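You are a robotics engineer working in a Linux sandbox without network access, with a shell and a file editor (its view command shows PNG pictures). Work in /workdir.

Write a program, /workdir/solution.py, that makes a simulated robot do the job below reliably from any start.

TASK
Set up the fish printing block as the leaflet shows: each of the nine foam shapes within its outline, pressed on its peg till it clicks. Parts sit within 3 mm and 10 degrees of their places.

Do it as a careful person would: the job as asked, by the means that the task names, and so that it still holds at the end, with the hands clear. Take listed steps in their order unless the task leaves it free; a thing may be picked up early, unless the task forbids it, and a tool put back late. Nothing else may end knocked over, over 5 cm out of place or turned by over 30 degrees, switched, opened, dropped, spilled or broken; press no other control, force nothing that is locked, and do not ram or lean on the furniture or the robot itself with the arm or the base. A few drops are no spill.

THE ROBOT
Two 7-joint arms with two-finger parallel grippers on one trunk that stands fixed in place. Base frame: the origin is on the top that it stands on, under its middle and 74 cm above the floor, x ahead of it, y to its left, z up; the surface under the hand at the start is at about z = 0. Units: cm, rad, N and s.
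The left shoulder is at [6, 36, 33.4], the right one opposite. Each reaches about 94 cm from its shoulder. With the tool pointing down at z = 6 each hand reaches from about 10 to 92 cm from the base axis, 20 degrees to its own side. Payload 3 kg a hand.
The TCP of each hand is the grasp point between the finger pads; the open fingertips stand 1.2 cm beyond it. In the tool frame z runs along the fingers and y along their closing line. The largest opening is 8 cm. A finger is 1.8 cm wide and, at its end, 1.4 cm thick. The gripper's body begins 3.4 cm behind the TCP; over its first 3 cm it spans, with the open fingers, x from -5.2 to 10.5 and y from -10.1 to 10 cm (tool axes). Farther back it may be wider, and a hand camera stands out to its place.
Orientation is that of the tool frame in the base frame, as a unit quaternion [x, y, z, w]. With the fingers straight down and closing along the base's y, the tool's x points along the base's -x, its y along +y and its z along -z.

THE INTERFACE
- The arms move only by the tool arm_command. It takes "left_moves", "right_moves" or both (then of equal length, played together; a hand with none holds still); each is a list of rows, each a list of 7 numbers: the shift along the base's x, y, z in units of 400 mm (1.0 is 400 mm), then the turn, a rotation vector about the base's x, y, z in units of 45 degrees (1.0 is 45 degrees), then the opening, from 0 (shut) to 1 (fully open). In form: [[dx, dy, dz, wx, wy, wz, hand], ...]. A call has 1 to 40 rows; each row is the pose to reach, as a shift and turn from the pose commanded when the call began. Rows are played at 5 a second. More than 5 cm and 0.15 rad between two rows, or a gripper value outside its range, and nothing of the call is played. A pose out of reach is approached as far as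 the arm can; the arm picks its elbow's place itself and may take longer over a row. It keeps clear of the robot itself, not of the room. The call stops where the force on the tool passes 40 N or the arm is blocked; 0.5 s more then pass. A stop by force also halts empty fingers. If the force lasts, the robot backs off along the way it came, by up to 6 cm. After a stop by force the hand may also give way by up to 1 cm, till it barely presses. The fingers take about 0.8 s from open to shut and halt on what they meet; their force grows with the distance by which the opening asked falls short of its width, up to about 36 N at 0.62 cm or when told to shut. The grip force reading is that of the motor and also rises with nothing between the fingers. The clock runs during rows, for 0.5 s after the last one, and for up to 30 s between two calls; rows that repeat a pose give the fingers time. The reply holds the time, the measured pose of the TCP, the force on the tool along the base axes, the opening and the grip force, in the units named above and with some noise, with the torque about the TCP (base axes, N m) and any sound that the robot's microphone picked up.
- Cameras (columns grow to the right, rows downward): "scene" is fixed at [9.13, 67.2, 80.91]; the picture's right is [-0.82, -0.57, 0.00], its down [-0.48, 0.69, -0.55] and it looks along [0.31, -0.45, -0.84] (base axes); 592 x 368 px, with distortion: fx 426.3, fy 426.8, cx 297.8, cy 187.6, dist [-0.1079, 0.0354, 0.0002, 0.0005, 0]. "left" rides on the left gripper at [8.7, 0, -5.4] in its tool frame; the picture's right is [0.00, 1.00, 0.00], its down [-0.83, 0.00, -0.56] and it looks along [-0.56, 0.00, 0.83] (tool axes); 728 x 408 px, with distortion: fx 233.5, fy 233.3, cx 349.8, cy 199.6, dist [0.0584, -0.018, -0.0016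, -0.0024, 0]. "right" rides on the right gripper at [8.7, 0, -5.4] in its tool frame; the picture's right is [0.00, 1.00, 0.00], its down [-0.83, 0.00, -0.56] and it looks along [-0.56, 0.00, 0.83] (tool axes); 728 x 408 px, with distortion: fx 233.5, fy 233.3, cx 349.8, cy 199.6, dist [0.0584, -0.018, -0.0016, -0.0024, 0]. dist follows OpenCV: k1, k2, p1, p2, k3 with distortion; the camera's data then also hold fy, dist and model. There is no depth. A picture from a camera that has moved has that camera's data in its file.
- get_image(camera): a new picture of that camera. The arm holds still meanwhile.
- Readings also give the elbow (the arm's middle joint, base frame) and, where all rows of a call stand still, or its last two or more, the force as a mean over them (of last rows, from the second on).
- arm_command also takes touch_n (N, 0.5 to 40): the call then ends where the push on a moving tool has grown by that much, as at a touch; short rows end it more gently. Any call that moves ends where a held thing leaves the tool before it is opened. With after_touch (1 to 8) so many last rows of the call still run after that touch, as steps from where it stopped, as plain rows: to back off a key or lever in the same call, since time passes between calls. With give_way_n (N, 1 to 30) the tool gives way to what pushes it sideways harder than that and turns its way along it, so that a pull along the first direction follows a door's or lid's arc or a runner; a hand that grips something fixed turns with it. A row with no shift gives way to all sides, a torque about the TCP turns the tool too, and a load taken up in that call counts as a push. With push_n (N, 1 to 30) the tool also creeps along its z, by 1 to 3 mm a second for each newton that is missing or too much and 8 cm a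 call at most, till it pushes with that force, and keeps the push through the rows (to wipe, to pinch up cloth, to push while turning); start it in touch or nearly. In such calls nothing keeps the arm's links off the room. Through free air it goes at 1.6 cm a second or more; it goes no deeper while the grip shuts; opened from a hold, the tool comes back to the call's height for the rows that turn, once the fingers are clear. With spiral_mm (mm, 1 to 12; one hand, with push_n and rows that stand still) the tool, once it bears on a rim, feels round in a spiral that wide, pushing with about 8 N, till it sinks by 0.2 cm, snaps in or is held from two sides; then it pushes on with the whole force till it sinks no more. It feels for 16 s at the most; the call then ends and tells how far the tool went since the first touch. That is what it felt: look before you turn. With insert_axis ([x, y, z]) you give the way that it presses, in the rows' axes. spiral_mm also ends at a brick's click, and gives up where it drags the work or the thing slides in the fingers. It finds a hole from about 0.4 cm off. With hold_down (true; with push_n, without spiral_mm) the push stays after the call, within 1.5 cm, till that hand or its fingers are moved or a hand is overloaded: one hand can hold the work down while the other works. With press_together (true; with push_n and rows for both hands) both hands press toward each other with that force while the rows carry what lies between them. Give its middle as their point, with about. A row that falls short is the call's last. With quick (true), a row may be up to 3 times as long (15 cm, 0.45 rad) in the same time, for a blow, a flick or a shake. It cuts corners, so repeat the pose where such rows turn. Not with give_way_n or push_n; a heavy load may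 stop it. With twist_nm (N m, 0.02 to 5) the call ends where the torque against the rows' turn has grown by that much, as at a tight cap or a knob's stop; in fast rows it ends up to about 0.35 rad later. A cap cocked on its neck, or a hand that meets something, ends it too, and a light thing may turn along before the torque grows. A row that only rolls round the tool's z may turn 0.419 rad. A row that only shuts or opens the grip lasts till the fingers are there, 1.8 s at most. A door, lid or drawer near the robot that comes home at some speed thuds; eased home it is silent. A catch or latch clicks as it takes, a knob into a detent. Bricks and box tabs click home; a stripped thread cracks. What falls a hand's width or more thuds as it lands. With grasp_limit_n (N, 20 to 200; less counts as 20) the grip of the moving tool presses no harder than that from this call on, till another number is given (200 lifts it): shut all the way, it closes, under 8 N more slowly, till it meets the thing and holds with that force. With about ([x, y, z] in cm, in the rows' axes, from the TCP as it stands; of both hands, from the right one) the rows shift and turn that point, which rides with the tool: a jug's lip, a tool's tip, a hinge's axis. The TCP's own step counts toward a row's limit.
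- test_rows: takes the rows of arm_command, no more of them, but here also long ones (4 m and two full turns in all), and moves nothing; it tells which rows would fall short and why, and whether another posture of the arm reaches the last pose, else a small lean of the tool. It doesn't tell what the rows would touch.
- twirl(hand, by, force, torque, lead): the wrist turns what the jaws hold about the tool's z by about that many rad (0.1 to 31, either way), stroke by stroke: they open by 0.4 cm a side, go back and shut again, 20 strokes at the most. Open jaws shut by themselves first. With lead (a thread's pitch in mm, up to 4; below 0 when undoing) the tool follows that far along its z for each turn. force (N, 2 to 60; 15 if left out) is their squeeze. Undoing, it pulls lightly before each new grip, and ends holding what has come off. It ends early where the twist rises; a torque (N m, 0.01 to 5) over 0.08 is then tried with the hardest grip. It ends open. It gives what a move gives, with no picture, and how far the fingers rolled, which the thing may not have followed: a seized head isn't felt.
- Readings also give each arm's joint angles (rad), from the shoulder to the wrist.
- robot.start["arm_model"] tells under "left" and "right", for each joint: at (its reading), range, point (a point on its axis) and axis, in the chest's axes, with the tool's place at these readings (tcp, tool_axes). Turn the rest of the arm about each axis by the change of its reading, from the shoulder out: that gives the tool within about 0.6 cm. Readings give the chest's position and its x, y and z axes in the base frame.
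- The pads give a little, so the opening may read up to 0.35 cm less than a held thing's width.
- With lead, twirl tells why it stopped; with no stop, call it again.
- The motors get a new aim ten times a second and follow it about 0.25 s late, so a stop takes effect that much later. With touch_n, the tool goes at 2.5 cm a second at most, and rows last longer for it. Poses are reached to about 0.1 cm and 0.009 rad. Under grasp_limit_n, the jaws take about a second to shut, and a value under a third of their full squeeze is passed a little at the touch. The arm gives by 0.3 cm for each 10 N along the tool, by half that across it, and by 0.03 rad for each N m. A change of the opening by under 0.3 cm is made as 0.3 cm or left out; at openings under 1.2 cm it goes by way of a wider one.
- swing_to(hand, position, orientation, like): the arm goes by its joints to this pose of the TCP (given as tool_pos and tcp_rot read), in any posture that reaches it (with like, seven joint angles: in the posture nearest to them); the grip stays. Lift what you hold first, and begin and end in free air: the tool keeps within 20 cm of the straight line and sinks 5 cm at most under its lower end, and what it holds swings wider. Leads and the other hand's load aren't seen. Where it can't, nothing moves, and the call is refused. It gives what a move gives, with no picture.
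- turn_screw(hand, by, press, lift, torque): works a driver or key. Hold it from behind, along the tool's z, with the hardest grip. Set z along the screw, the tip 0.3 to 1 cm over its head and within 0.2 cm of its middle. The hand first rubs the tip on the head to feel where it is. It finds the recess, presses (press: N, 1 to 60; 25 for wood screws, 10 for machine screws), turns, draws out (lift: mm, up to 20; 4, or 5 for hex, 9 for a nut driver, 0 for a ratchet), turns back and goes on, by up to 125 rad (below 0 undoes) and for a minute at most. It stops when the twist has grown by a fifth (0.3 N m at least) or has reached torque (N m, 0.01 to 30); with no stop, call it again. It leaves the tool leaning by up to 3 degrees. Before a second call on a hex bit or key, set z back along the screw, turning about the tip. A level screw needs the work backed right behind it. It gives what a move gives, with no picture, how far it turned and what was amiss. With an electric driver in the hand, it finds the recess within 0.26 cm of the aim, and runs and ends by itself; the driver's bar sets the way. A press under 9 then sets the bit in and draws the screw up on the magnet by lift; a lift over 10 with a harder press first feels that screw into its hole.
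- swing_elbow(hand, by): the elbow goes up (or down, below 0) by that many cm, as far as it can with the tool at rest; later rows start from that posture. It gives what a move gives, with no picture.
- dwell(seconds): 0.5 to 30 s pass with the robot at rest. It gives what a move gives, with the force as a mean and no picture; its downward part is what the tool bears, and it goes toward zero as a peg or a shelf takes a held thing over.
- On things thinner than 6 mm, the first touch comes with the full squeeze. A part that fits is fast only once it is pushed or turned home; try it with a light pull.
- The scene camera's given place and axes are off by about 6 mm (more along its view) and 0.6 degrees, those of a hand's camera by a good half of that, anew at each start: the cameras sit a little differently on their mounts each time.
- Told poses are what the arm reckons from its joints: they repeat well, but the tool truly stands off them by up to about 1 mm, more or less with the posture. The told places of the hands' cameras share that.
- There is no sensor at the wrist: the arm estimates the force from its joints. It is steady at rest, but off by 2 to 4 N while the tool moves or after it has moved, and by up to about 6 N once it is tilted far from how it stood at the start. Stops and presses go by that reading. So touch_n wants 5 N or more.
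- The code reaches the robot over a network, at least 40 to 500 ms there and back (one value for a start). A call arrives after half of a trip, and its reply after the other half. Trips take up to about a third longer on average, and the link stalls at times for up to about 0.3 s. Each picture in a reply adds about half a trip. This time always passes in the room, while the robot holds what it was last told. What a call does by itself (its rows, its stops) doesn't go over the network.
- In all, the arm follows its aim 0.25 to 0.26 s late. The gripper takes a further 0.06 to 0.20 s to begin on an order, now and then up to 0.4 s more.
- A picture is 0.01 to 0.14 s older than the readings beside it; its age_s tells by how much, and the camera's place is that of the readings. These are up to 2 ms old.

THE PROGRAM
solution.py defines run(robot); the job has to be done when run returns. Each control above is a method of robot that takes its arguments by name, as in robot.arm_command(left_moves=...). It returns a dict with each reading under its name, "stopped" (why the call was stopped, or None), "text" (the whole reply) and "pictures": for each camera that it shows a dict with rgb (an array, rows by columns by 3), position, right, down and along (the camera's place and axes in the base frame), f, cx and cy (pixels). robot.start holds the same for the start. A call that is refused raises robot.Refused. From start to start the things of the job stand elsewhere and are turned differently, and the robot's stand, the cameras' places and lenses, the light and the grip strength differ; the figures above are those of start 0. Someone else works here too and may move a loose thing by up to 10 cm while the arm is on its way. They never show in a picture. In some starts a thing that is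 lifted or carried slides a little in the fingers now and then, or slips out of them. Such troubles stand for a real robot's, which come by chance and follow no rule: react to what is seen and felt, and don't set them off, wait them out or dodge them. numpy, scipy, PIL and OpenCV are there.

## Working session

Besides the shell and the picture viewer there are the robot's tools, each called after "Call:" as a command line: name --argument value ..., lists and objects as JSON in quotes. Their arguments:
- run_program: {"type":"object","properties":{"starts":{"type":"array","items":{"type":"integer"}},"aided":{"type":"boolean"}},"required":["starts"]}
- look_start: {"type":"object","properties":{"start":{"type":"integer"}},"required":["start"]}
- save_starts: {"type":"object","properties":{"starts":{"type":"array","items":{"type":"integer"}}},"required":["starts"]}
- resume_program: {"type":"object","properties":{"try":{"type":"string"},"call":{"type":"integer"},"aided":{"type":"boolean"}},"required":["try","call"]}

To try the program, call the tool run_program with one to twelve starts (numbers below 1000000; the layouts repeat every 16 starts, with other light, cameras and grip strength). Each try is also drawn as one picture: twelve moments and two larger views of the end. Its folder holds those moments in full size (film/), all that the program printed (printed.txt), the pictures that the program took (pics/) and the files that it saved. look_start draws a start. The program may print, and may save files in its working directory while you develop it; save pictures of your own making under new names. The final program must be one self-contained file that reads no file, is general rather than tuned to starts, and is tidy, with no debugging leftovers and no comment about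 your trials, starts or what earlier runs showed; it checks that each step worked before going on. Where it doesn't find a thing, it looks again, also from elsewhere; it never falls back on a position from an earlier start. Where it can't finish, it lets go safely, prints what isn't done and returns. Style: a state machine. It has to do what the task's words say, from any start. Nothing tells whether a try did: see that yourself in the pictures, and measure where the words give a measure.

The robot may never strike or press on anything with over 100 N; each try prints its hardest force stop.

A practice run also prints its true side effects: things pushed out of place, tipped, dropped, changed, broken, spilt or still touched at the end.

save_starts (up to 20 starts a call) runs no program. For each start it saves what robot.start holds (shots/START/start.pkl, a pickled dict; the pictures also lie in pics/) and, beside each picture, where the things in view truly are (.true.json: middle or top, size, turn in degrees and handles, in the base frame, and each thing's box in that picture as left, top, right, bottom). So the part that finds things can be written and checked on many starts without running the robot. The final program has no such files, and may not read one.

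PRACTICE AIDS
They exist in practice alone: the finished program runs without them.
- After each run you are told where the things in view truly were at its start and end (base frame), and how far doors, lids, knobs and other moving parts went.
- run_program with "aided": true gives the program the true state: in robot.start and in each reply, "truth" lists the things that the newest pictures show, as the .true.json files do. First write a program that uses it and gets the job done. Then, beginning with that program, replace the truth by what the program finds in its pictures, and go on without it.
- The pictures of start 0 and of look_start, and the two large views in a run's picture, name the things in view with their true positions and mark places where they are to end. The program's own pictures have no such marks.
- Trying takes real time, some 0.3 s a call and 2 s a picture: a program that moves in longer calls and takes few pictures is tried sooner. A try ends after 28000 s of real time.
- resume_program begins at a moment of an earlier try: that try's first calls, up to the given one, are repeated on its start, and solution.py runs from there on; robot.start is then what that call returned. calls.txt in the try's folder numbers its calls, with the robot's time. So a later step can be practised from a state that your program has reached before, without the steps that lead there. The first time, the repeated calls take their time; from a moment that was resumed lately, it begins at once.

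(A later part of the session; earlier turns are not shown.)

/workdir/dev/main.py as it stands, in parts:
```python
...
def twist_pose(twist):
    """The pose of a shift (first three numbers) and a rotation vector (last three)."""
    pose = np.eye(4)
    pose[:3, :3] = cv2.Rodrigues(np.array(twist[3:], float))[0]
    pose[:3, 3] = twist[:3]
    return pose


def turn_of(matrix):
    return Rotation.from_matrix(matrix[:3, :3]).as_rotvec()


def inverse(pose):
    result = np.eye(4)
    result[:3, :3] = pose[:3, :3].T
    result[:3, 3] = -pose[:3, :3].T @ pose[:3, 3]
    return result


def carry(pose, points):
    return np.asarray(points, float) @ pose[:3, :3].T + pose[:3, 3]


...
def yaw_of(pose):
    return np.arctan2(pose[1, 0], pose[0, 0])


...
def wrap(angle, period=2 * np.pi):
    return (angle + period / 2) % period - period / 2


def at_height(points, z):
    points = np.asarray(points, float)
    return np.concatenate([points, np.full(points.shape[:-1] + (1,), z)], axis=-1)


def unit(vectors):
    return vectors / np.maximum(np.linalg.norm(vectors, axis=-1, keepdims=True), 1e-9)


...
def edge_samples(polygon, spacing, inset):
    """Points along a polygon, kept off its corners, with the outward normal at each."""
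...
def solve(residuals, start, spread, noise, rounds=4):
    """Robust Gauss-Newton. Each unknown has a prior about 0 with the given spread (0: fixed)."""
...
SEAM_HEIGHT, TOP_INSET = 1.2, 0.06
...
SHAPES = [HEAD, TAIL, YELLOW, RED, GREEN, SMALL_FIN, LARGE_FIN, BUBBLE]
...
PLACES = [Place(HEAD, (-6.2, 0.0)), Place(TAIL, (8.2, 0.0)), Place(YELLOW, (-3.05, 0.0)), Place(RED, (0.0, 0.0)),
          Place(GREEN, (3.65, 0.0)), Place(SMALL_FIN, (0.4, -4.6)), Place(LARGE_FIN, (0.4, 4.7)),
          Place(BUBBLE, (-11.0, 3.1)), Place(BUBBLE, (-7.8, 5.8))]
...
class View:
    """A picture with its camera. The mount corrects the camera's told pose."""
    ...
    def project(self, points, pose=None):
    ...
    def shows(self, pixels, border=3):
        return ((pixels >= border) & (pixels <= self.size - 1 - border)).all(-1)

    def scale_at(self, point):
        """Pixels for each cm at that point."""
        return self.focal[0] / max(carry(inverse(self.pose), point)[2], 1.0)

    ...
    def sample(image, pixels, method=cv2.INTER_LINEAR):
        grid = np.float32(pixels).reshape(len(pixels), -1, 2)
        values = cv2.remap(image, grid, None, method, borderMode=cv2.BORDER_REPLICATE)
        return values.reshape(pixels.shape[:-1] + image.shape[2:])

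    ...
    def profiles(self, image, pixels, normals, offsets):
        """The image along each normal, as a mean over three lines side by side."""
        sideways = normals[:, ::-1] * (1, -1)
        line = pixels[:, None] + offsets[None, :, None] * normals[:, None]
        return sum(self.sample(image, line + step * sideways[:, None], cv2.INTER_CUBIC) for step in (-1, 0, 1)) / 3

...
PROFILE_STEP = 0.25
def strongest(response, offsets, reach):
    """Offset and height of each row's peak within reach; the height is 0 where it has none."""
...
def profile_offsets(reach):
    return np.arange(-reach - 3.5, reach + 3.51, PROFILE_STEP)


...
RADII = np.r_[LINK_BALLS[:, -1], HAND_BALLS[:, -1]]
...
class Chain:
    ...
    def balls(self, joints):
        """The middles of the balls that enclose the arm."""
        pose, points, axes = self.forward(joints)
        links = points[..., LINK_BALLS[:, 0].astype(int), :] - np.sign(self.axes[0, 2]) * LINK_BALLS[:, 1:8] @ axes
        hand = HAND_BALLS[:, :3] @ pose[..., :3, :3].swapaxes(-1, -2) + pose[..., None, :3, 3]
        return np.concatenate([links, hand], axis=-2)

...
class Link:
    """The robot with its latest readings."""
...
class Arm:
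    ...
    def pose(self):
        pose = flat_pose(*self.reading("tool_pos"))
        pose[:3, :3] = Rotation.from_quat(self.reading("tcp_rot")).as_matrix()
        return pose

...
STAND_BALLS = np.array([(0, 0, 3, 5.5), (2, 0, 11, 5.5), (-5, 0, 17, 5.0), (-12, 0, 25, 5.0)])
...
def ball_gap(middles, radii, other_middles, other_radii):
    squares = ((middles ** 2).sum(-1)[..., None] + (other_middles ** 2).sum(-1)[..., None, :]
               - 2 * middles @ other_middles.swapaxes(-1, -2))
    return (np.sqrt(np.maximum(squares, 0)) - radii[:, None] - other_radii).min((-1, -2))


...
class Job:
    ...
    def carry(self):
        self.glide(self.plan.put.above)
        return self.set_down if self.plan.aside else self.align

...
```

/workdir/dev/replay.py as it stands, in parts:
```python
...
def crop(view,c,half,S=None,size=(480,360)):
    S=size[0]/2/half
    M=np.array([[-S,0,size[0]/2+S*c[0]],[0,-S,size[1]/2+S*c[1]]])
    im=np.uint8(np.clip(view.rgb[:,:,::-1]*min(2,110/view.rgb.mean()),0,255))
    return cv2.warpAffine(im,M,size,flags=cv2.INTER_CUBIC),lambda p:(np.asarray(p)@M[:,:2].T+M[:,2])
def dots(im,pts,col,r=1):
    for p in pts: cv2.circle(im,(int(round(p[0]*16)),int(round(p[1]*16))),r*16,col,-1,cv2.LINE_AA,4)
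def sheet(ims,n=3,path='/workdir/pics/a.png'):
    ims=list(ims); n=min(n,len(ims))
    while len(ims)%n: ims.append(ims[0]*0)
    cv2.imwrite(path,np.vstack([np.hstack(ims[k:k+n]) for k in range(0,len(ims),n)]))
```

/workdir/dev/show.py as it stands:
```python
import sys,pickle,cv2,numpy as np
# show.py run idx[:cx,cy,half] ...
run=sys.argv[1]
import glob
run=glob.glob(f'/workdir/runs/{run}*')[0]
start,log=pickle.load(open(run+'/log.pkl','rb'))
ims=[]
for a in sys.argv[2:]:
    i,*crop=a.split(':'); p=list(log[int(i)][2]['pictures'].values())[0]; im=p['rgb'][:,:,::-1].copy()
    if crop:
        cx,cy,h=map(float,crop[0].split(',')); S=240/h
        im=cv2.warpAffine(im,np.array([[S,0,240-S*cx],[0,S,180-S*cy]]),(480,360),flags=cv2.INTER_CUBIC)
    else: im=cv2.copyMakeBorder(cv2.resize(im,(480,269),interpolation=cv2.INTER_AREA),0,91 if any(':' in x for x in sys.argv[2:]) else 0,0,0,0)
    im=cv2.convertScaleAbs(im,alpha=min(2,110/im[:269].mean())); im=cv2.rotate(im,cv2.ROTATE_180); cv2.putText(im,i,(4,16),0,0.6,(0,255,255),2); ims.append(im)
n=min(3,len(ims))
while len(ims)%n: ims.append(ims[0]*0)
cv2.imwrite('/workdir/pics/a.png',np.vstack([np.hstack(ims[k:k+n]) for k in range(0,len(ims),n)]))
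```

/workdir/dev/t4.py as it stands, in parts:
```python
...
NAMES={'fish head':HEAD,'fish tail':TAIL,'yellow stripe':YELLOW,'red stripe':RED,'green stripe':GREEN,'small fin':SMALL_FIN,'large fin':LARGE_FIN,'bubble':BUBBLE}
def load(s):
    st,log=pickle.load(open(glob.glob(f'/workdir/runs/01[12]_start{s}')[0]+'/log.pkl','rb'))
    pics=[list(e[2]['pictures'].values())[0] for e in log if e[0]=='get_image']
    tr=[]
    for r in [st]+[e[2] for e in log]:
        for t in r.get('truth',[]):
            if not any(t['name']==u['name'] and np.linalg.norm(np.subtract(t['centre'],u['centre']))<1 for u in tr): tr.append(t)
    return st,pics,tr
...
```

```bash
cd /workdir/dev; cat > t13.py <<'E'
import pickle,numpy as np,sys,glob
np.set_printoptions(precision=2,suppress=True,linewidth=200)
import main as m
class R: pass
rows=[]
for run in sorted(glob.glob('/workdir/runs/01[1-9]*/log.pkl')+glob.glob('/workdir/runs/0[2-9]*/log.pkl')):
    s,l=pickle.load(open(run,'rb'))
    if 'arm_model' not in s: continue
    r0=R(); r0.start=s; link=m.Link(r0); arms={h:m.Arm(link,h) for h in ('left','right')}
    seen=set()
    for i,(n,k,r) in enumerate(l):
        if n=='swing_to' and 'like' in k:
            a=arms[k['hand']]; o=arms['left' if a.side=='right' else 'right']
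            way=np.linspace(a.joints,k['like'],12); b=a.chain.balls(way)
            g1=m.ball_gap(b[:,m.LOWER_ARM],m.RADII[m.LOWER_ARM],o.chain.balls(o.joints),m.RADII).min()
            g2=m.ball_gap(b[:,m.WRIST_AND_HAND],m.RADII[m.WRIST_AND_HAND],b[:,m.UPPER_ARM],m.RADII[m.UPPER_ARM]).min()
            g3=m.ball_gap(b[:,m.LOWER_ARM],m.RADII[m.LOWER_ARM],m.STAND_BALLS[:,:3],m.STAND_BALLS[:,3]).min()
            key=tuple(np.round(k['like'],1))
            if key not in seen: rows.append((isinstance(r,str),run[14:25],i,a.side,g1,g2,g3,a.joints,np.array(k['like']),a.pose[:3,3],np.array(k['position'])))
            seen.add(key)
        if not isinstance(r,str): link.readings.update(r)
print(len(rows))
def show(x): print(x[0],x[1],x[2],x[3],'%.1f %.1f %.1f'%x[4:7],*x[7:])
for x in rows:
    if x[0]: show(x)
ok=[x for x in rows if not x[0]]
for c in (4,5,6):
    print('--')
    for x in sorted(ok,key=lambda x:x[c])[:5]: show(x)
print('--')
for x in sorted(ok,key=lambda x:x[8][5])[:8]: show(x)
E
python t13.py
```

```text
288
True 015_start4/ 34 left 0.6 34.8 24.2 [ 0.24  0.04  0.18  1.94 -0.09  1.17 -1.15] [ 1.08  0.69  0.2   1.65 -0.17  0.82 -1.87] [58.23 13.75 36.27] [ 27.56 -29.14  11.64]
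True 015_start4/ 38 left 0.6 34.8 24.2 [ 0.24  0.04  0.18  1.94 -0.09  1.17 -1.14] [ 1.08  0.69  0.2   1.65 -0.17  0.82  1.27] [58.22 13.78 36.32] [ 27.56 -29.14  11.64]
True 015_start4/ 42 left 0.3 34.8 23.8 [ 0.24  0.04  0.18  1.94 -0.09  1.17 -1.14] [ 1.24  0.64 -0.    1.71  0.    0.78 -0.41] [58.22 13.78 36.32] [ 27.66 -27.8   11.64]
True 015_start4/ 198 right 0.4 32.5 21.1 [ 0.88  0.34  0.27  2.15  0.04  0.65 -3.17] [ 1.23  0.79 -0.    1.45  0.    0.9  -3.17] [28.36 16.55 14.66] [30.29 32.15 11.64]
True 015_start4/ 203 right 0.4 36.3 21.1 [ 1.04  0.58  0.15  1.77  0.02  0.78 -1.59] [ 1.23  0.82 -0.    1.39  0.    0.93 -0.03] [30.48 25.46 13.51] [30.57 33.01 11.64]
True 015_start4/ 219 left 27.8 11.1 18.0 [ 1.2   0.02 -0.97  2.77 -1.97 -0.25 -2.27] [ 1.19  0.01 -0.49  2.76 -0.99  0.07 -2.16] [33.81 17.05 13.08] [34.09  4.6  13.67]
True 015_start4/ 223 left 38.7 11.1 20.6 [ 1.2   0.02 -0.97  2.77 -1.97 -0.25 -2.27] [ 0.86 -0.02 -0.48  2.8  -0.98  0.06 -2.21] [33.8  17.06 13.05] [40.94 15.23 13.63]
True 015_start5/ 687 right 1.0 35.5 22.7 [ 0.3   0.07  0.1   1.86 -0.01  1.2  -0.03] [ 1.22  0.76  0.    1.51 -0.    0.88  0.35] [ 59.71 -13.42  37.49] [30.62 30.97 11.7 ]
--
False 015_start5/ 692 right 1.0 37.0 22.7 [ 0.72  0.42  0.1   1.69 -0.03  1.03 -1.4 ] [ 1.22  0.76  0.    1.51 -0.    0.88 -2.79] [52.04 11.98 25.92] [30.62 30.97 11.7 ]
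False 015_start3/ 316 left 1.1 36.6 18.7 [ 0.89  0.61  0.16  1.74 -0.21  0.82 -0.01] [ 1.06  1.16  0.44  0.85 -0.43  1.2  -0.87] [ 40.28 -20.79  12.72] [ 30.02 -39.65  11.65]
False 015_start5/ 793 right 1.4 37.7 23.6 [ 1.18  0.7   0.04  1.59 -0.03  0.85 -1.07] [ 1.21  0.72  0.    1.59 -0.    0.84 -2.67] [30.47 29.48 12.84] [30.43 29.49 11.65]
False 015_start5/ 701 right 1.4 38.2 22.8 [ 1.17  0.72  0.05  1.51 -0.04  0.91 -2.75] [ 1.21  0.76  0.    1.51 -0.    0.87 -2.75] [31.   30.84 13.95] [31.05 30.76 11.65]
False 013_start2/ 66 right 1.5 35.2 24.7 [ 0.21  0.08  0.24  1.89 -0.03  1.18 -0.94] [1.05 0.75 0.22 1.56 0.2  0.83 1.5 ] [ 58.63 -11.7   36.2 ] [25.95 31.88 11.7 ]
--
False 015_start4/ 211 left 38.7 6.9 28.3 [ 0.69 -0.05 -0.86  2.54 -1.76  0.2  -1.71] [ 1.32  0.23 -1.36  2.7  -2.61 -0.45 -2.37] [55.16 39.58 21.09] [30.44 33.08 11.61]
False 015_start4/ 218 left 39.1 7.1 20.6 [ 1.26  0.21 -1.3   2.69 -2.64 -0.45 -2.39] [ 1.19  0.02 -0.96  2.77 -1.95 -0.25 -2.28] [30.33 33.19 11.46] [33.85 17.   13.06]
False 015_start5/ 1079 left 17.9 7.6 3.8 [ 0.85 -0.23  0.4   2.79  0.32  0.41 -0.83] [ 0.77 -0.22  0.64  2.99  0.38  0.36 -0.98] [20.48 -2.1  18.97] [14.49  5.95 11.7 ]
False 015_start5/ 224 left 26.8 7.7 13.6 [ 0.26 -0.2   0.87  2.94  0.45  0.36 -1.85] [ 1.01 -0.15 -0.    2.95 -0.    0.34 -1.54] [23.51  8.42 11.46] [23.57  8.36 11.75]
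False 015_start2/ 216 left 42.1 8.0 29.1 [ 0.87 -0.2  -0.73  2.96 -0.39  0.36 -0.26] [ 0.25 -0.17 -0.    2.97 -0.    0.34 -0.53] [36.98 27.95 11.52] [37.04 27.96 11.77]
--
False 015_start2/ 34 left 5.9 27.6 3.2 [ 0.47 -0.18  0.02  2.31  0.    1.01 -0.71] [ 1.41  0.24 -0.    2.41  0.    0.49 -0.99] [48.17 13.12 31.86] [ 13.75 -13.09  11.6 ]
False 013_start2/ 34 left 5.8 27.6 3.2 [ 0.48 -0.18  0.01  2.32  0.    1.01 -0.71] [ 1.41  0.24 -0.    2.41  0.    0.49 -0.99] [48.29 13.21 31.86] [ 13.77 -13.13  11.62]
False 015_start3/ 260 left 18.2 19.0 3.3 [ 0.81  0.09  0.12  2.61 -0.02  0.44  1.28] [ 1.22  0.02 -0.    2.74  0.    0.39 -0.47] [32.23  0.83 12.5 ] [19.7  -1.36 11.67]
False 015_start5/ 1079 left 17.9 7.6 3.8 [ 0.85 -0.23  0.4   2.79  0.32  0.41 -0.83] [ 0.77 -0.22  0.64  2.99  0.38  0.36 -0.98] [20.48 -2.1  18.97] [14.49  5.95 11.7 ]
False 015_start3/ 177 left 12.5 25.5 5.8 [ 0.7   0.15  0.15  2.51 -0.06  0.48 -0.79] [ 1.25  0.18 -0.    2.5   0.    0.46 -0.87] [36.78  0.64 12.51] [20.79 -8.67 11.65]
--
False 015_start4/ 211 left 38.7 6.9 28.3 [ 0.69 -0.05 -0.86  2.54 -1.76  0.2  -1.71] [ 1.32  0.23 -1.36  2.7  -2.61 -0.45 -2.37] [55.16 39.58 21.09] [30.44 33.08 11.61]
False 015_start4/ 218 left 39.1 7.1 20.6 [ 1.26  0.21 -1.3   2.69 -2.64 -0.45 -2.39] [ 1.19  0.02 -0.96  2.77 -1.95 -0.25 -2.28] [30.33 33.19 11.46] [33.85 17.   13.06]
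False 015_start4/ 210 left 46.5 19.9 44.5 [ 0.15 -0.33 -0.45  2.38 -0.87  0.86 -1.08] [ 0.74 -0.05 -0.91  2.54 -1.74  0.21 -1.72] [52.21 57.97 37.77] [55.21 39.65 21.14]
False 015_start5/ 19 left 28.0 9.5 9.7 [ 0.54 -0.16  0.47  2.96  0.76  0.33  1.32] [ 0.94 -0.11  0.    2.97  0.    0.28  0.94] [25.54 10.63 11.3 ] [24.91 10.   10.43]
False 015_start4/ 25 right 22.7 11.7 11.5 [0.52 0.18 0.28 2.39 0.42 1.06 0.51] [0.03 0.02 1.02 2.79 0.5  0.29 1.62] [29.94 -2.07 14.25] [26.21 -2.71 11.28]
False 015_start4/ 17 left 17.6 21.2 9.2 [ 1.01  0.17  0.07  2.48 -0.01  0.67  0.04] [ 1.19  0.09 -0.09  2.67  0.5   0.32  1.67] [26.38 -3.   11.32] [26.33 -1.83 11.28]
False 015_start5/ 17 left 27.5 9.4 10.3 [ 1.06 -0.08 -0.12  2.83 -0.05  0.56 -0.07] [ 0.51 -0.16  0.5   2.96  0.78  0.33  1.31] [25.54  9.42 11.27] [25.53 10.57 11.28]
False 015_start2/ 216 left 42.1 8.0 29.1 [ 0.87 -0.2  -0.73  2.96 -0.39  0.36 -0.26] [ 0.25 -0.17 -0.    2.97 -0.    0.34 -0.53] [36.98 27.95 11.52] [37.04 27.96 11.77]
```

```bash
cd /workdir/dev; cat > slides.py <<'E'
import pickle,numpy as np,sys,glob
np.set_printoptions(precision=2,suppress=True,linewidth=200)
import main as m
from t4 import NAMES
for run in sys.argv[1:]:
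  for d in sorted(glob.glob(f'/workdir/runs/{run}*')):
    s,l=pickle.load(open(d+'/log.pkl','rb')); sn=pickle.load(open(d+'/snaps.pkl','rb')); print(d)
    last=None
    for i,S in sn.items():
        if S['held'] is None or S['opening']<1: last=None; continue
        sh=m.PLACES[S['place']].shape
        ts=[t for t in l[i][2].get('truth',[]) if NAMES.get(t['name']) is sh]
        if not ts: continue
        t=min(ts,key=lambda t:np.linalg.norm(t['centre']-S['tool'][:3,3]))
        c=m.carry(m.inverse(S['tool']),t['centre']); yaw=m.wrap(np.radians(t['yaw'])-m.yaw_of(S['tool']))
        cur=np.r_[c,np.degrees(yaw),t['tilt']]
        if S['state']!='grasp' and last is not None and (np.abs(cur-last)>[.2,.2,.2,3,3]).any(): print('  ',i,S['state'],sh.name,last,'->',cur)
        last=cur
E
python slides.py 015_start2 015_start3 015_start4; grep -c "left the tool" ../runs/015*/printed.txt; grep Setback ../runs/015_start3/printed.txt | cut -c1-140
python show.py 015_start3 361:350,290,80 364:350,290,80 379:350,290,80 382:350,290,80 385:350,290,80 388:350,290,80; cp ../pics/a.png ../pics/b.png;  python show.py 015_start2 105 108 110 116 123 128
```

```text
/workdir/runs/015_start2
   180 align red stripe [  0.053  -0.042   0.82  179.946   0.   ] -> [  -0.009   -0.005    0.93  -179.888    0.   ]
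   207 align green stripe [  -1.447   -0.037    0.804 -179.959    0.   ] -> [ -1.474  -0.07    0.882 179.675   1.   ]
/workdir/runs/015_start3
   140 align red stripe [  -0.019    0.039    0.72  -179.704    0.   ] -> [  -0.085    0.026    1.08  -179.677    1.   ]
   164 lower red stripe [  -0.025    0.024    0.84  -179.514    0.   ] -> [ -0.045   0.05    0.75  179.97    0.   ]
   188 align green stripe [  -1.434    0.044    0.76  -179.515    0.   ] -> [  -1.326    0.212    0.846 -174.62     2.   ]
   364 align bubble [  0.103   0.007   0.73  102.044   0.   ] -> [  0.201  -0.001   0.982 100.712   2.   ]
   382 align bubble [ 0.129 -0.014  0.73  99.771  0.   ] -> [ 0.082 -0.019  1.06  99.96   2.   ]
/workdir/runs/015_start4
   55 align head [  1.295   0.014   0.797 179.486   0.   ] -> [   1.305   -0.054    0.788 -179.978    0.   ]
   58 align head [   1.305   -0.054    0.788 -179.978    0.   ] -> [  1.365  -0.008   0.833 179.51    0.   ]
   182 align green stripe [  -1.566    0.002    0.811 -179.922    1.   ] -> [ -1.563  -0.026   0.828 179.667   0.   ]
   185 lower green stripe [ -1.563  -0.026   0.828 179.667   0.   ] -> [  -1.529   -0.032    0.819 -179.822    0.   ]
   221 recover small fin [   0.403   -0.014    0.892 -116.702    0.   ] -> [   0.44    -0.04     0.938 -113.308   19.   ]
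../runs/015_start2/printed.txt:2
../runs/015_start3/printed.txt:2
../runs/015_start4/printed.txt:0
../runs/015_start5/printed.txt:2
 170.9 Setback in carry: stopped in row 4 (left hand): the held thing left the tool; the commanded pose is now the measured one
 184.4 Setback in align: the part has slid in the fingers
 240.2 Setback in align: the part has slid in the fingers
 426.2 Setback in lower: the part does not go on its peg
 451.8 Setback in align: the part has slid in the fingers
 479.5 Setback in lower: the part has slid in the fingers
```

View /workdir/pics/b.png

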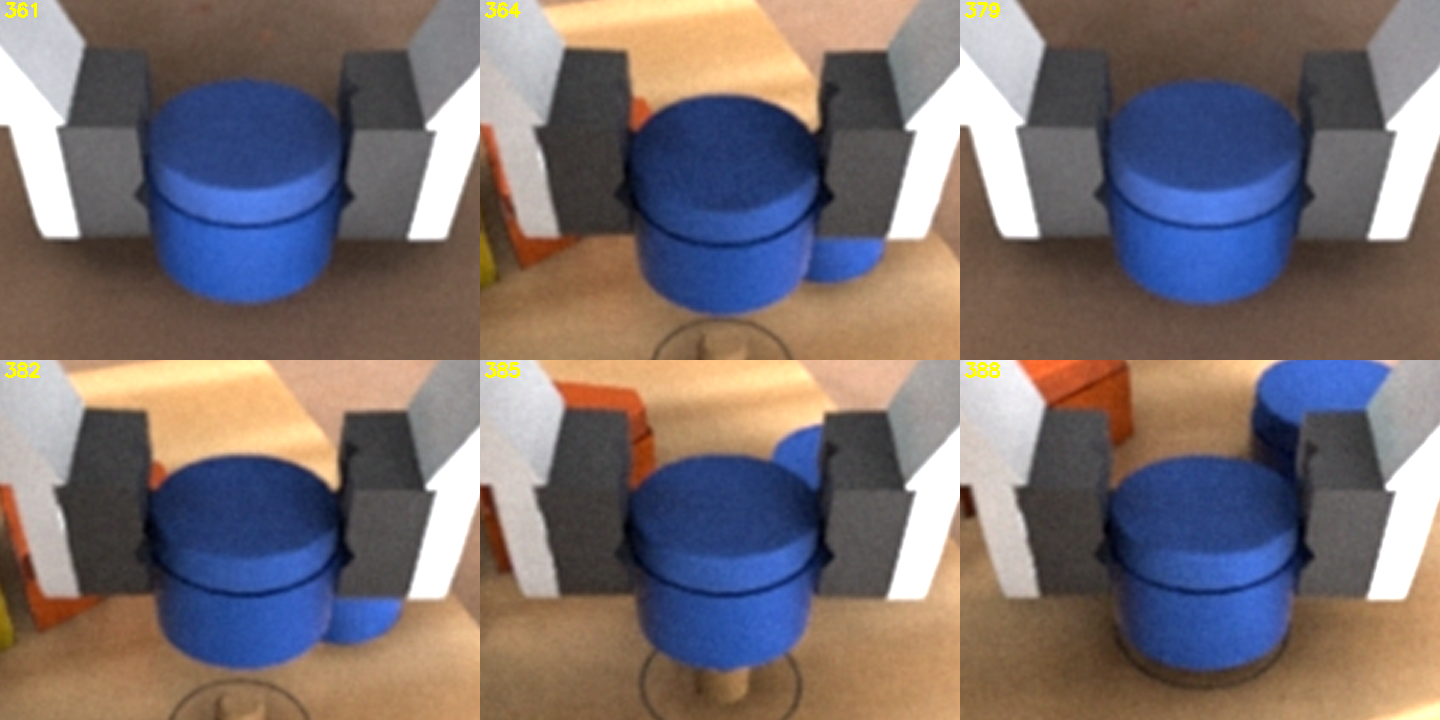

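View /workdir/pics/a.png

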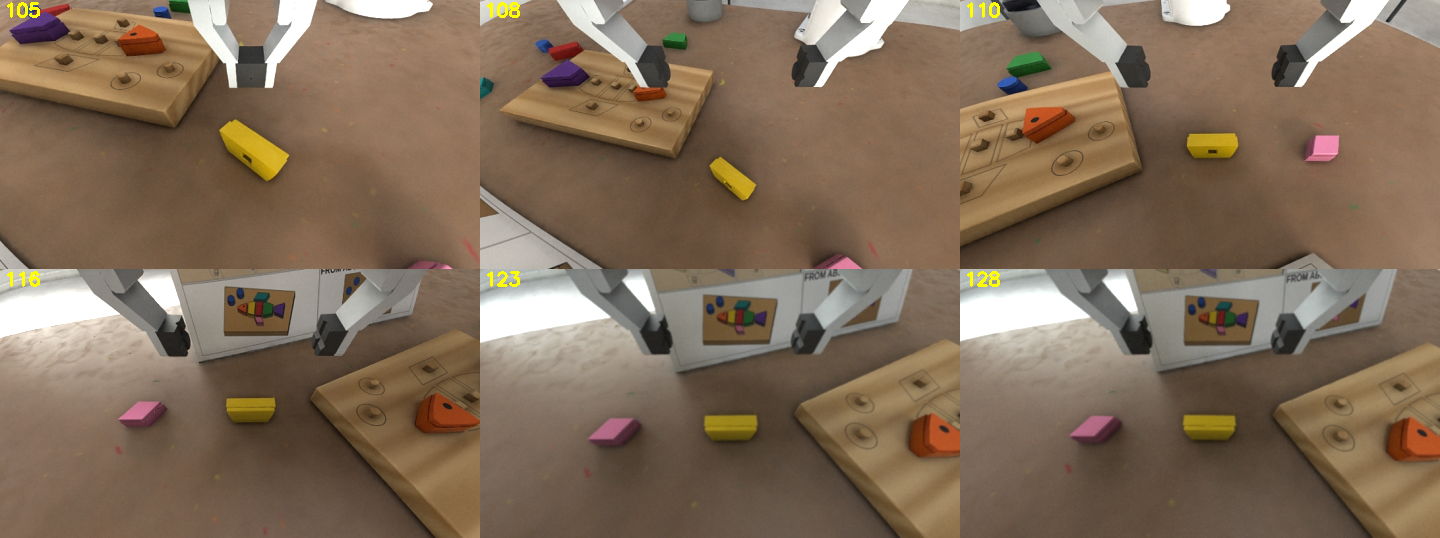

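```bash
cd /workdir/dev; cat > data.py <<'E'
import pickle,numpy as np,sys,glob,cv2,os
np.set_printoptions(precision=2,suppress=True,linewidth=200)
sys.path.insert(0,'/workdir/dev')
import main as m
from replay import crop,dots,sheet
NAMES={'fish head':m.HEAD,'fish tail':m.TAIL,'yellow stripe':m.YELLOW,'red stripe':m.RED,'green stripe':m.GREEN,'small fin':m.SMALL_FIN,'large fin':m.LARGE_FIN,'bubble':m.BUBBLE}
class Run:
    def __init__(s,name):
        s.dir=glob.glob(f'/workdir/runs/{name}')[0]; s.name=s.dir.split('/')[-1]
        s.start,s.log=pickle.load(open(s.dir+'/log.pkl','rb')); s.snaps=pickle.load(open(s.dir+'/snaps.pkl','rb'))
    def view(s,i):
        S=s.snaps[i]; return m.View(s.log[i][2]['pictures'][S['side']],S['mount'],S['tint'])
    def shape(s,i): return m.PLACES[s.snaps[i]['place']].shape
    def truth(s,i,shape=None,near=None):
        ts=[t for t in s.log[i][2].get('truth',[]) if (NAMES.get(t['name']) is shape if shape else t['name']=='printing block')]
        near=s.snaps[i]['tool'][:3,3] if near is None else near
        return min(ts,key=lambda t:np.linalg.norm(t['centre']-near),default=None)
    def holds(s):
        out=[]
        for i,S in s.snaps.items():
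            if S['held'] is None or S['opening']<1: continue
            if S['state']=='grasp': out.append([])
            if out: out[-1].append(i)
        return out
def mid(sh): return np.r_[(sh.outline.max(0)+sh.outline.min(0))/2,0.85]
def tw(p): return np.r_[p[:3,3],np.degrees(m.turn_of(p))]
E
cat > t14.py <<'E'
from data import *
ims=[]
for name in ('015_start2','015_start3','015_start4'):
    R=Run(name); done=set()
    for h in R.holds():
        sh=R.shape(h[0])
        if len(h)<3 or sh.name in done: continue
        done.add(sh.name); i=h[1]; v=R.view(i); S=R.snaps[i]
        im,T=crop(v,v.project(m.carry(S['tool']@S['held'],[0,0,0.85])),72,size=(360,270)); cv2.putText(im,f'{name[-1]} {i}',(4,16),0,0.6,(0,255,255),2); ims.append(im)
sheet(ims[:20],4)
E
python t14.py
```

```text
(no output)
```

View /workdir/pics/a.png

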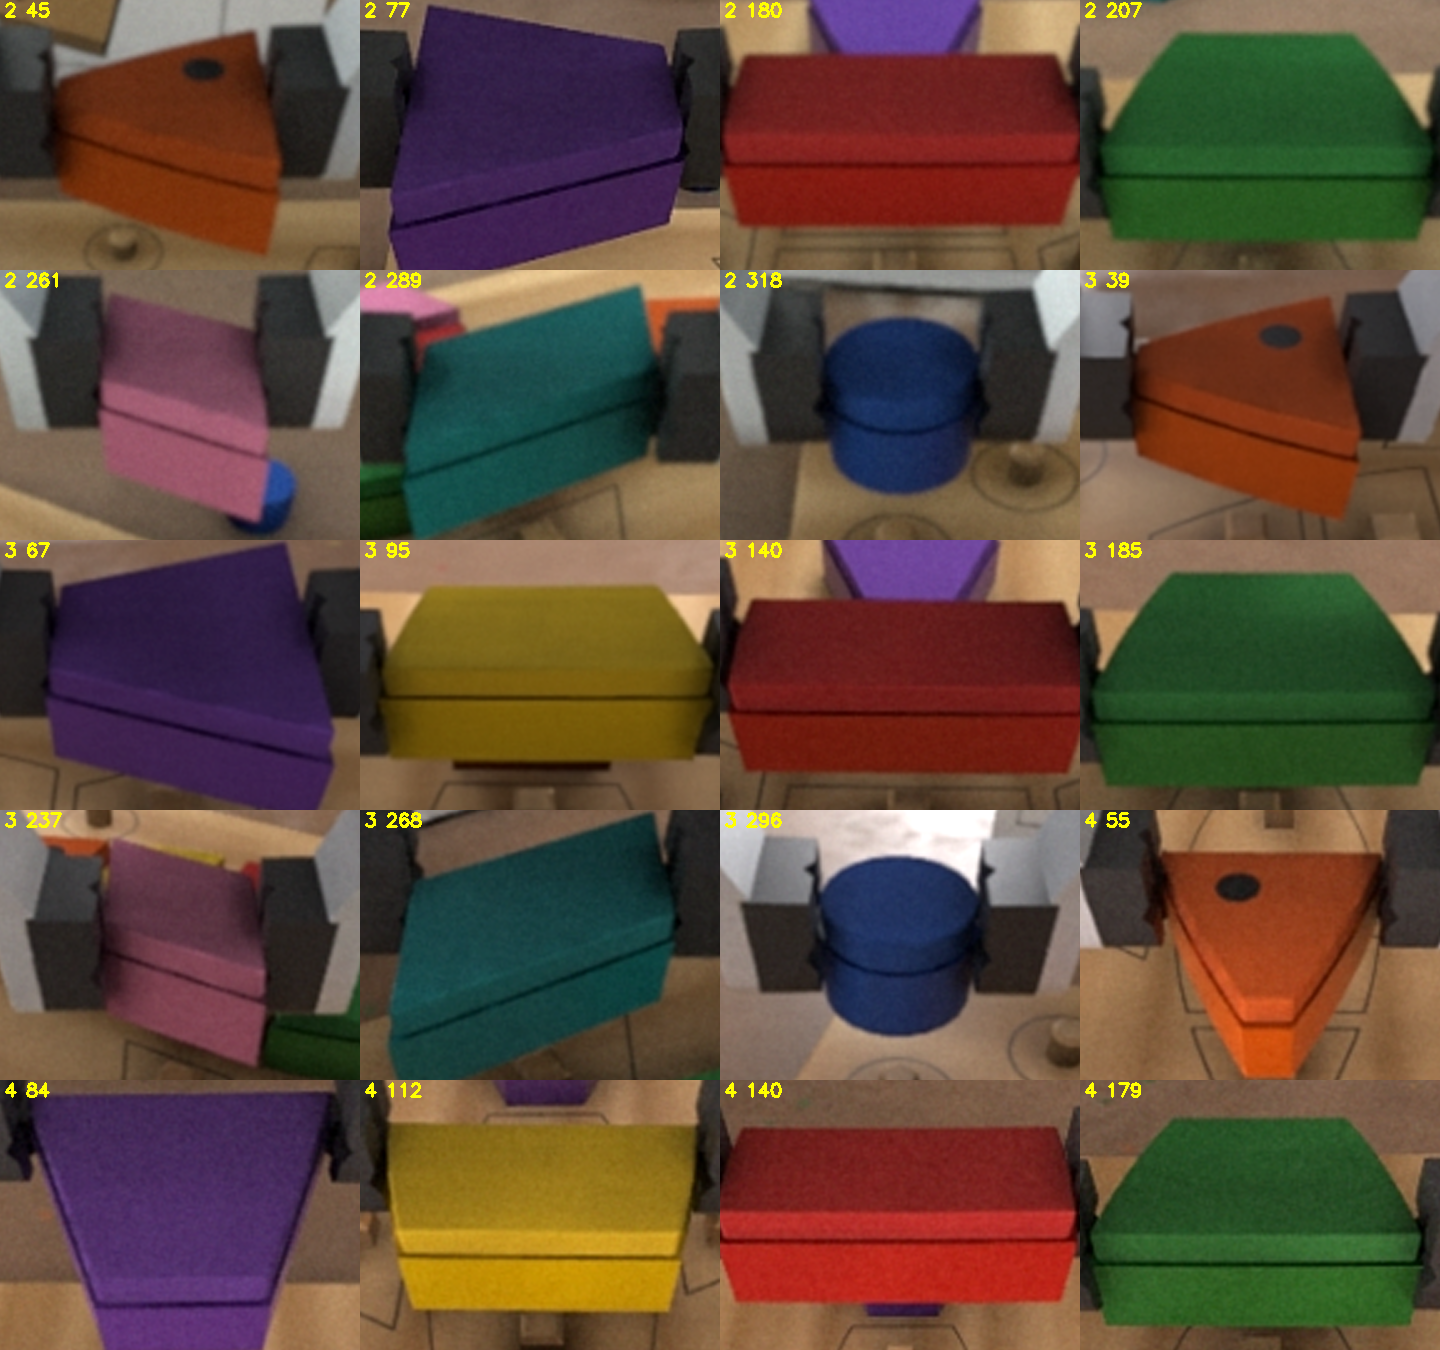

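```bash
cd /workdir/dev; cat > ne.py <<'E'
from data import *
from main import *
def silhouette_marks(view, shape, pose):
    pixels = view.project(carry(pose, shape.corners))
    hull = cv2.convexHull(np.float32(pixels), returnPoints=False)[:, 0]
    points, tangents = [], []
    for a, b in zip(hull, np.roll(hull, -1)):
        length = np.linalg.norm(pixels[b] - pixels[a])
        free = min(2.5 / max(length, 1e-6), 0.3)
        count = max(int(round(length * (1 - 2 * free) / 3)), int(length > 2.5))
        share = free + (1 - 2 * free) * (np.arange(count) + 0.5) / max(count, 1)
        points.append(shape.corners[a] + share[:, None] * (shape.corners[b] - shape.corners[a]))
        tangents.append(np.tile(unit(shape.corners[b] - shape.corners[a]), (count, 1)))
    points, tangents = np.vstack(points), np.vstack(tangents)
    return points, tangents, shape.corners.mean(0) - points
OPT=dict(gamma=1.0,sigma=0.8,seam=0.03,dark=0.0,er=0.5,seamw=1.0)
def match2(view, shape, pose, reach):
    local, tangents, inward = silhouette_marks(view, shape, pose)
    points, outward = edge_samples(shape.outline, 0.15, 0.2)
    seam, outward = at_height(points - OPT['seam'] * outward, SEAM_HEIGHT), at_height(outward, 0.0)
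    rays = unit(carry(inverse(pose), view.eye) - seam)
    seen = ((rays * outward).sum(1) * SEAM_HEIGHT * view.scale_at(pose[:3, 3]) > 4) & (rays[:, 2] > 0.2)
    is_seam = np.r_[np.zeros(len(local), bool), np.ones(seen.sum(), bool)]
    local = np.vstack([local, seam[seen]]); tangents = np.vstack([tangents, np.cross((0, 0, 1), outward[seen])])
    pixels = view.project(carry(pose, local))
    normals = unit(view.project(carry(pose, local + 0.02 * tangents)) - pixels)[:, ::-1] * (1, -1)
    normals *= np.sign(((pixels - view.project(carry(pose, shape.corners.mean(0)))) * normals).sum(1) + 1e-9)[:, None]
    offsets = profile_offsets(reach)
    colours = np.maximum(view.profiles(view.rgb, pixels, normals, offsets), 0)
    lin = 100 * (colours / 100) ** OPT['gamma']
    margin = int(1.5 / PROFILE_STEP)
    inside, outside = lin[:, :2 * margin].mean(1), lin[:, -2 * margin:].mean(1)
    slope = gaussian_filter1d(lin, OPT['sigma'] / PROFILE_STEP, axis=1, order=1, mode="nearest") / PROFILE_STEP
    step = (slope * unit(outside - inside)[:, None]).sum(2)
    width = 1.0 / PROFILE_STEP
    ridge = gaussian_filter1d(np.log(colours.sum(2) + 10), width, axis=1, order=2, mode="nearest") * width ** 2
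    shift, strength = strongest(np.where(is_seam[:, None], ridge * 75, step), offsets, reach)
    found_pixels = pixels + shift[:, None] * normals
    own = np.float32(view.labels == SHAPES.index(shape))
    within, beyond = (view.sample(own, found_pixels + side * normals) > 0.5 for side in (-2.5, 3.0))
    found = within & (beyond == is_seam) & (strength > 1.5) & view.shows(pixels)
    ins, outs = (view.sample(view.rgb, found_pixels + side * normals) for side in (-2.5, 2.5))
    ratio = outs.max(1) / ins.max(1)
    found &= is_seam | (ratio > OPT['dark'])
    return local[found], found_pixels[found], normals[found], is_seam[found], len(local), ratio[found]
def fit2(view, shape, prior, spread, start=np.zeros(6), reaches=(3.0, 2.0, 1.5)):
    x = np.r_[start, 0.0]
    spread = np.r_[np.multiply(spread, [1, 1, 1, 1, 1, bool(shape.period)]), OPT['er']]
    for reach in reaches:
        M = match2(view, shape, prior @ twist_pose(x[:6]), reach); local, pixels, normals, seam, count, _ = M
        if len(local) < 12:
            return prior @ twist_pose(x[:6]), 0.0, None, None, 0
        def residuals(t):
            return (((view.project(carry(prior @ twist_pose(t[:6]), local)) - pixels) * normals).sum(1) + t[6] * ~seam)*np.where(seam,OPT['seamw'],1)
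        x = solve(residuals, x, spread, 0.4, rounds=3)
    return prior @ twist_pose(x[:6]), (np.abs(residuals(x)) < 1.0).sum() / count, M, residuals(x), x[6]
E
cat > t15.py <<'E'
from ne import *
D=[]
for name in ('015_start2','015_start3','015_start4'):
    R=Run(name)
    for h in R.holds():
        if len(h)<3: continue
        sh=R.shape(h[0]); seq=[]
        for i in h[:4]:
            S=R.snaps[i]; t=R.truth(i,sh)
            if t is None or S['state']=='recover': break
            seq.append(dict(i=i,pic=R.log[i][2]['pictures'][S['side']],mount=S['mount'],tint=S['tint'],tool=S['tool'],held=S['held'],state=S['state'],c=carry(inverse(S['tool']),t['centre']),tilt=t['tilt'],yaw=t['yaw']))
        D.append((name,sh.name,seq))
pickle.dump(D,open('held.pkl','wb')); print(len(D))
E
python t15.py
cat > t16.py <<'E'
from ne import *
D=pickle.load(open('held.pkl','rb'))
for _,_,seq in D:
    for d in seq: d['v']=View(d['pic'],d['mount'],d['tint'])
def ev(verbose=False):
    rep=[];err=[];ers=[];res=[];shs=[]
    for name,sn,seq in D:
        sh=next(s for s in SHAPES if s.name==sn); out=[]
        for d in seq:
            pose,share,M,r,er=fit2(d['v'],sh,d['tool']@seq[1]['held'],(.5,.5,.5,.1,.1,.1),reaches=(4,3,2,1.5))
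            c=carry(inverse(d['tool'])@pose,mid(sh)); out.append(c)
            if r is None: continue
            if verbose: print(name[-1],d['i'],sn[:8].ljust(8),d['state'][:5],'%.2f er %.2f rms %.2f'%(share,er,np.sqrt(np.mean(r**2))),c,'err',c-d['c'],'rot',tw(inverse(d['tool']@seq[1]['held'])@pose)[3:].round(1))
            if d['state']=='align' and share>0.5: err.append(c-d['c']); ers.append(er); res.append(np.median(np.abs(r))); shs.append(share)
        if len(out)>2 and seq[2]['state']=='align': rep.append(out[2]-out[1])
    mad=lambda a:1.48*np.median(np.abs(a-np.median(a,0)),0)
    print(OPT,'\n   rep',1.48*np.median(np.abs(rep),0).round(3),'bias',np.median(err,0),'sd',mad(np.array(err)),'er %.2f %.2f res %.2f share %.2f'%(np.median(ers),np.std(ers),np.mean(res),np.mean(shs)))
if __name__=='__main__':
    np.set_printoptions(precision=3)
    for g in (1.0,1.6,2.2):
        for er in (0.5,0):
            OPT.update(gamma=g,er=er); ev()
E
time python t16.py
```

```text
29Traceback (most recent call last):
  File "/workdir/dev/t16.py", line 22, in <module>
    OPT.update(gamma=g,er=er); ev()
                               ~~^^
  File "/workdir/dev/t16.py", line 10, in ev
    pose,share,M,r,er=fit2(d['v'],sh,d['tool']@seq[1]['held'],(.5,.5,.5,.1,.1,.1),reaches=(4,3,2,1.5))
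                                               ~~~^^^
IndexError: list index out of range

real	0m5.584s
user	0m4.202s
sys	0m1.371s
```

```bash
cd /workdir/dev; sed -i "s/^D=pickle.load(open('held.pkl','rb'))/D=[d for d in pickle.load(open('held.pkl','rb')) if len(d[2])>1]/" t16.py; time python t16.py
```

```text
{'gamma': 1.0, 'sigma': 0.8, 'seam': 0.03, 'dark': 0.0, 'er': 0.5, 'seamw': 1.0} 
   rep [0.053 0.027 0.059] bias [-0.252 -0.025  0.148] sd [0.197 0.079 0.136] er 0.59 0.55 res 0.13 share 0.77
{'gamma': 1.0, 'sigma': 0.8, 'seam': 0.03, 'dark': 0.0, 'er': 0, 'seamw': 1.0} 
   rep [0.049 0.028 0.043] bias [-0.069 -0.016  0.067] sd [0.096 0.075 0.09 ] er 0.00 0.00 res 0.20 share 0.80
{'gamma': 1.6, 'sigma': 0.8, 'seam': 0.03, 'dark': 0.0, 'er': 0.5, 'seamw': 1.0} 
   rep [0.107 0.038 0.071] bias [-0.288 -0.027  0.152] sd [0.194 0.08  0.19 ] er 0.80 0.63 res 0.11 share 0.74
{'gamma': 1.6, 'sigma': 0.8, 'seam': 0.03, 'dark': 0.0, 'er': 0, 'seamw': 1.0} 
   rep [0.046 0.033 0.04 ] bias [-0.066 -0.021  0.045] sd [0.104 0.08  0.098] er 0.00 0.00 res 0.21 share 0.78
{'gamma': 2.2, 'sigma': 0.8, 'seam': 0.03, 'dark': 0.0, 'er': 0.5, 'seamw': 1.0} 
   rep [0.08  0.034 0.077] bias [-0.214 -0.033  0.138] sd [0.268 0.078 0.19 ] er 0.56 0.67 res 0.12 share 0.74
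{'gamma': 2.2, 'sigma': 0.8, 'seam': 0.03, 'dark': 0.0, 'er': 0, 'seamw': 1.0} 
   rep [0.052 0.038 0.058] bias [-0.048 -0.032  0.038] sd [0.106 0.09  0.088] er 0.00 0.00 res 0.20 share 0.77
real	0m15.230s
user	0m14.004s
sys	0m1.173s
```

```bash
cd /workdir/dev; cat > t17.py <<'E'
from t16 import *
OPT.update(er=0,gamma=float(sys.argv[1]))
ims=[];done=set()
for name,sn,seq in D:
    if (name,sn) in done: continue
    done.add((name,sn))
    sh=next(s for s in SHAPES if s.name==sn); d=seq[1]; v=d['v']
    pose,share,M,r,er=fit2(v,sh,d['tool']@d['held'],(.5,.5,.5,.1,.1,.1),reaches=(4,3,2,1.5))
    im,T=crop(v,v.project(carry(pose,mid(sh))),75,size=(360,270))
    if M is not None:
        local,px,n,seam,c,ratio=M
        for p,q,e in zip(px,n,r):
            a,b=T(p),T(p-q*e*8); cv2.line(im,tuple(np.int32(a*16)),tuple(np.int32(b*16)),(0,255,255) if e<0 else (255,255,0),1,cv2.LINE_AA,4)
        dots(im,T(px),(255,255,255))
    cv2.putText(im,f"{name[-1]} {d['i']} {share:.2f} {(carry(inverse(d['tool'])@pose,mid(sh))-d['c']).round(2)}",(4,16),0,0.5,(0,255,255),1); ims.append(im)
sheet(ims[:20],4)
E
python t17.py 1.0
```

```text
(no output)
```

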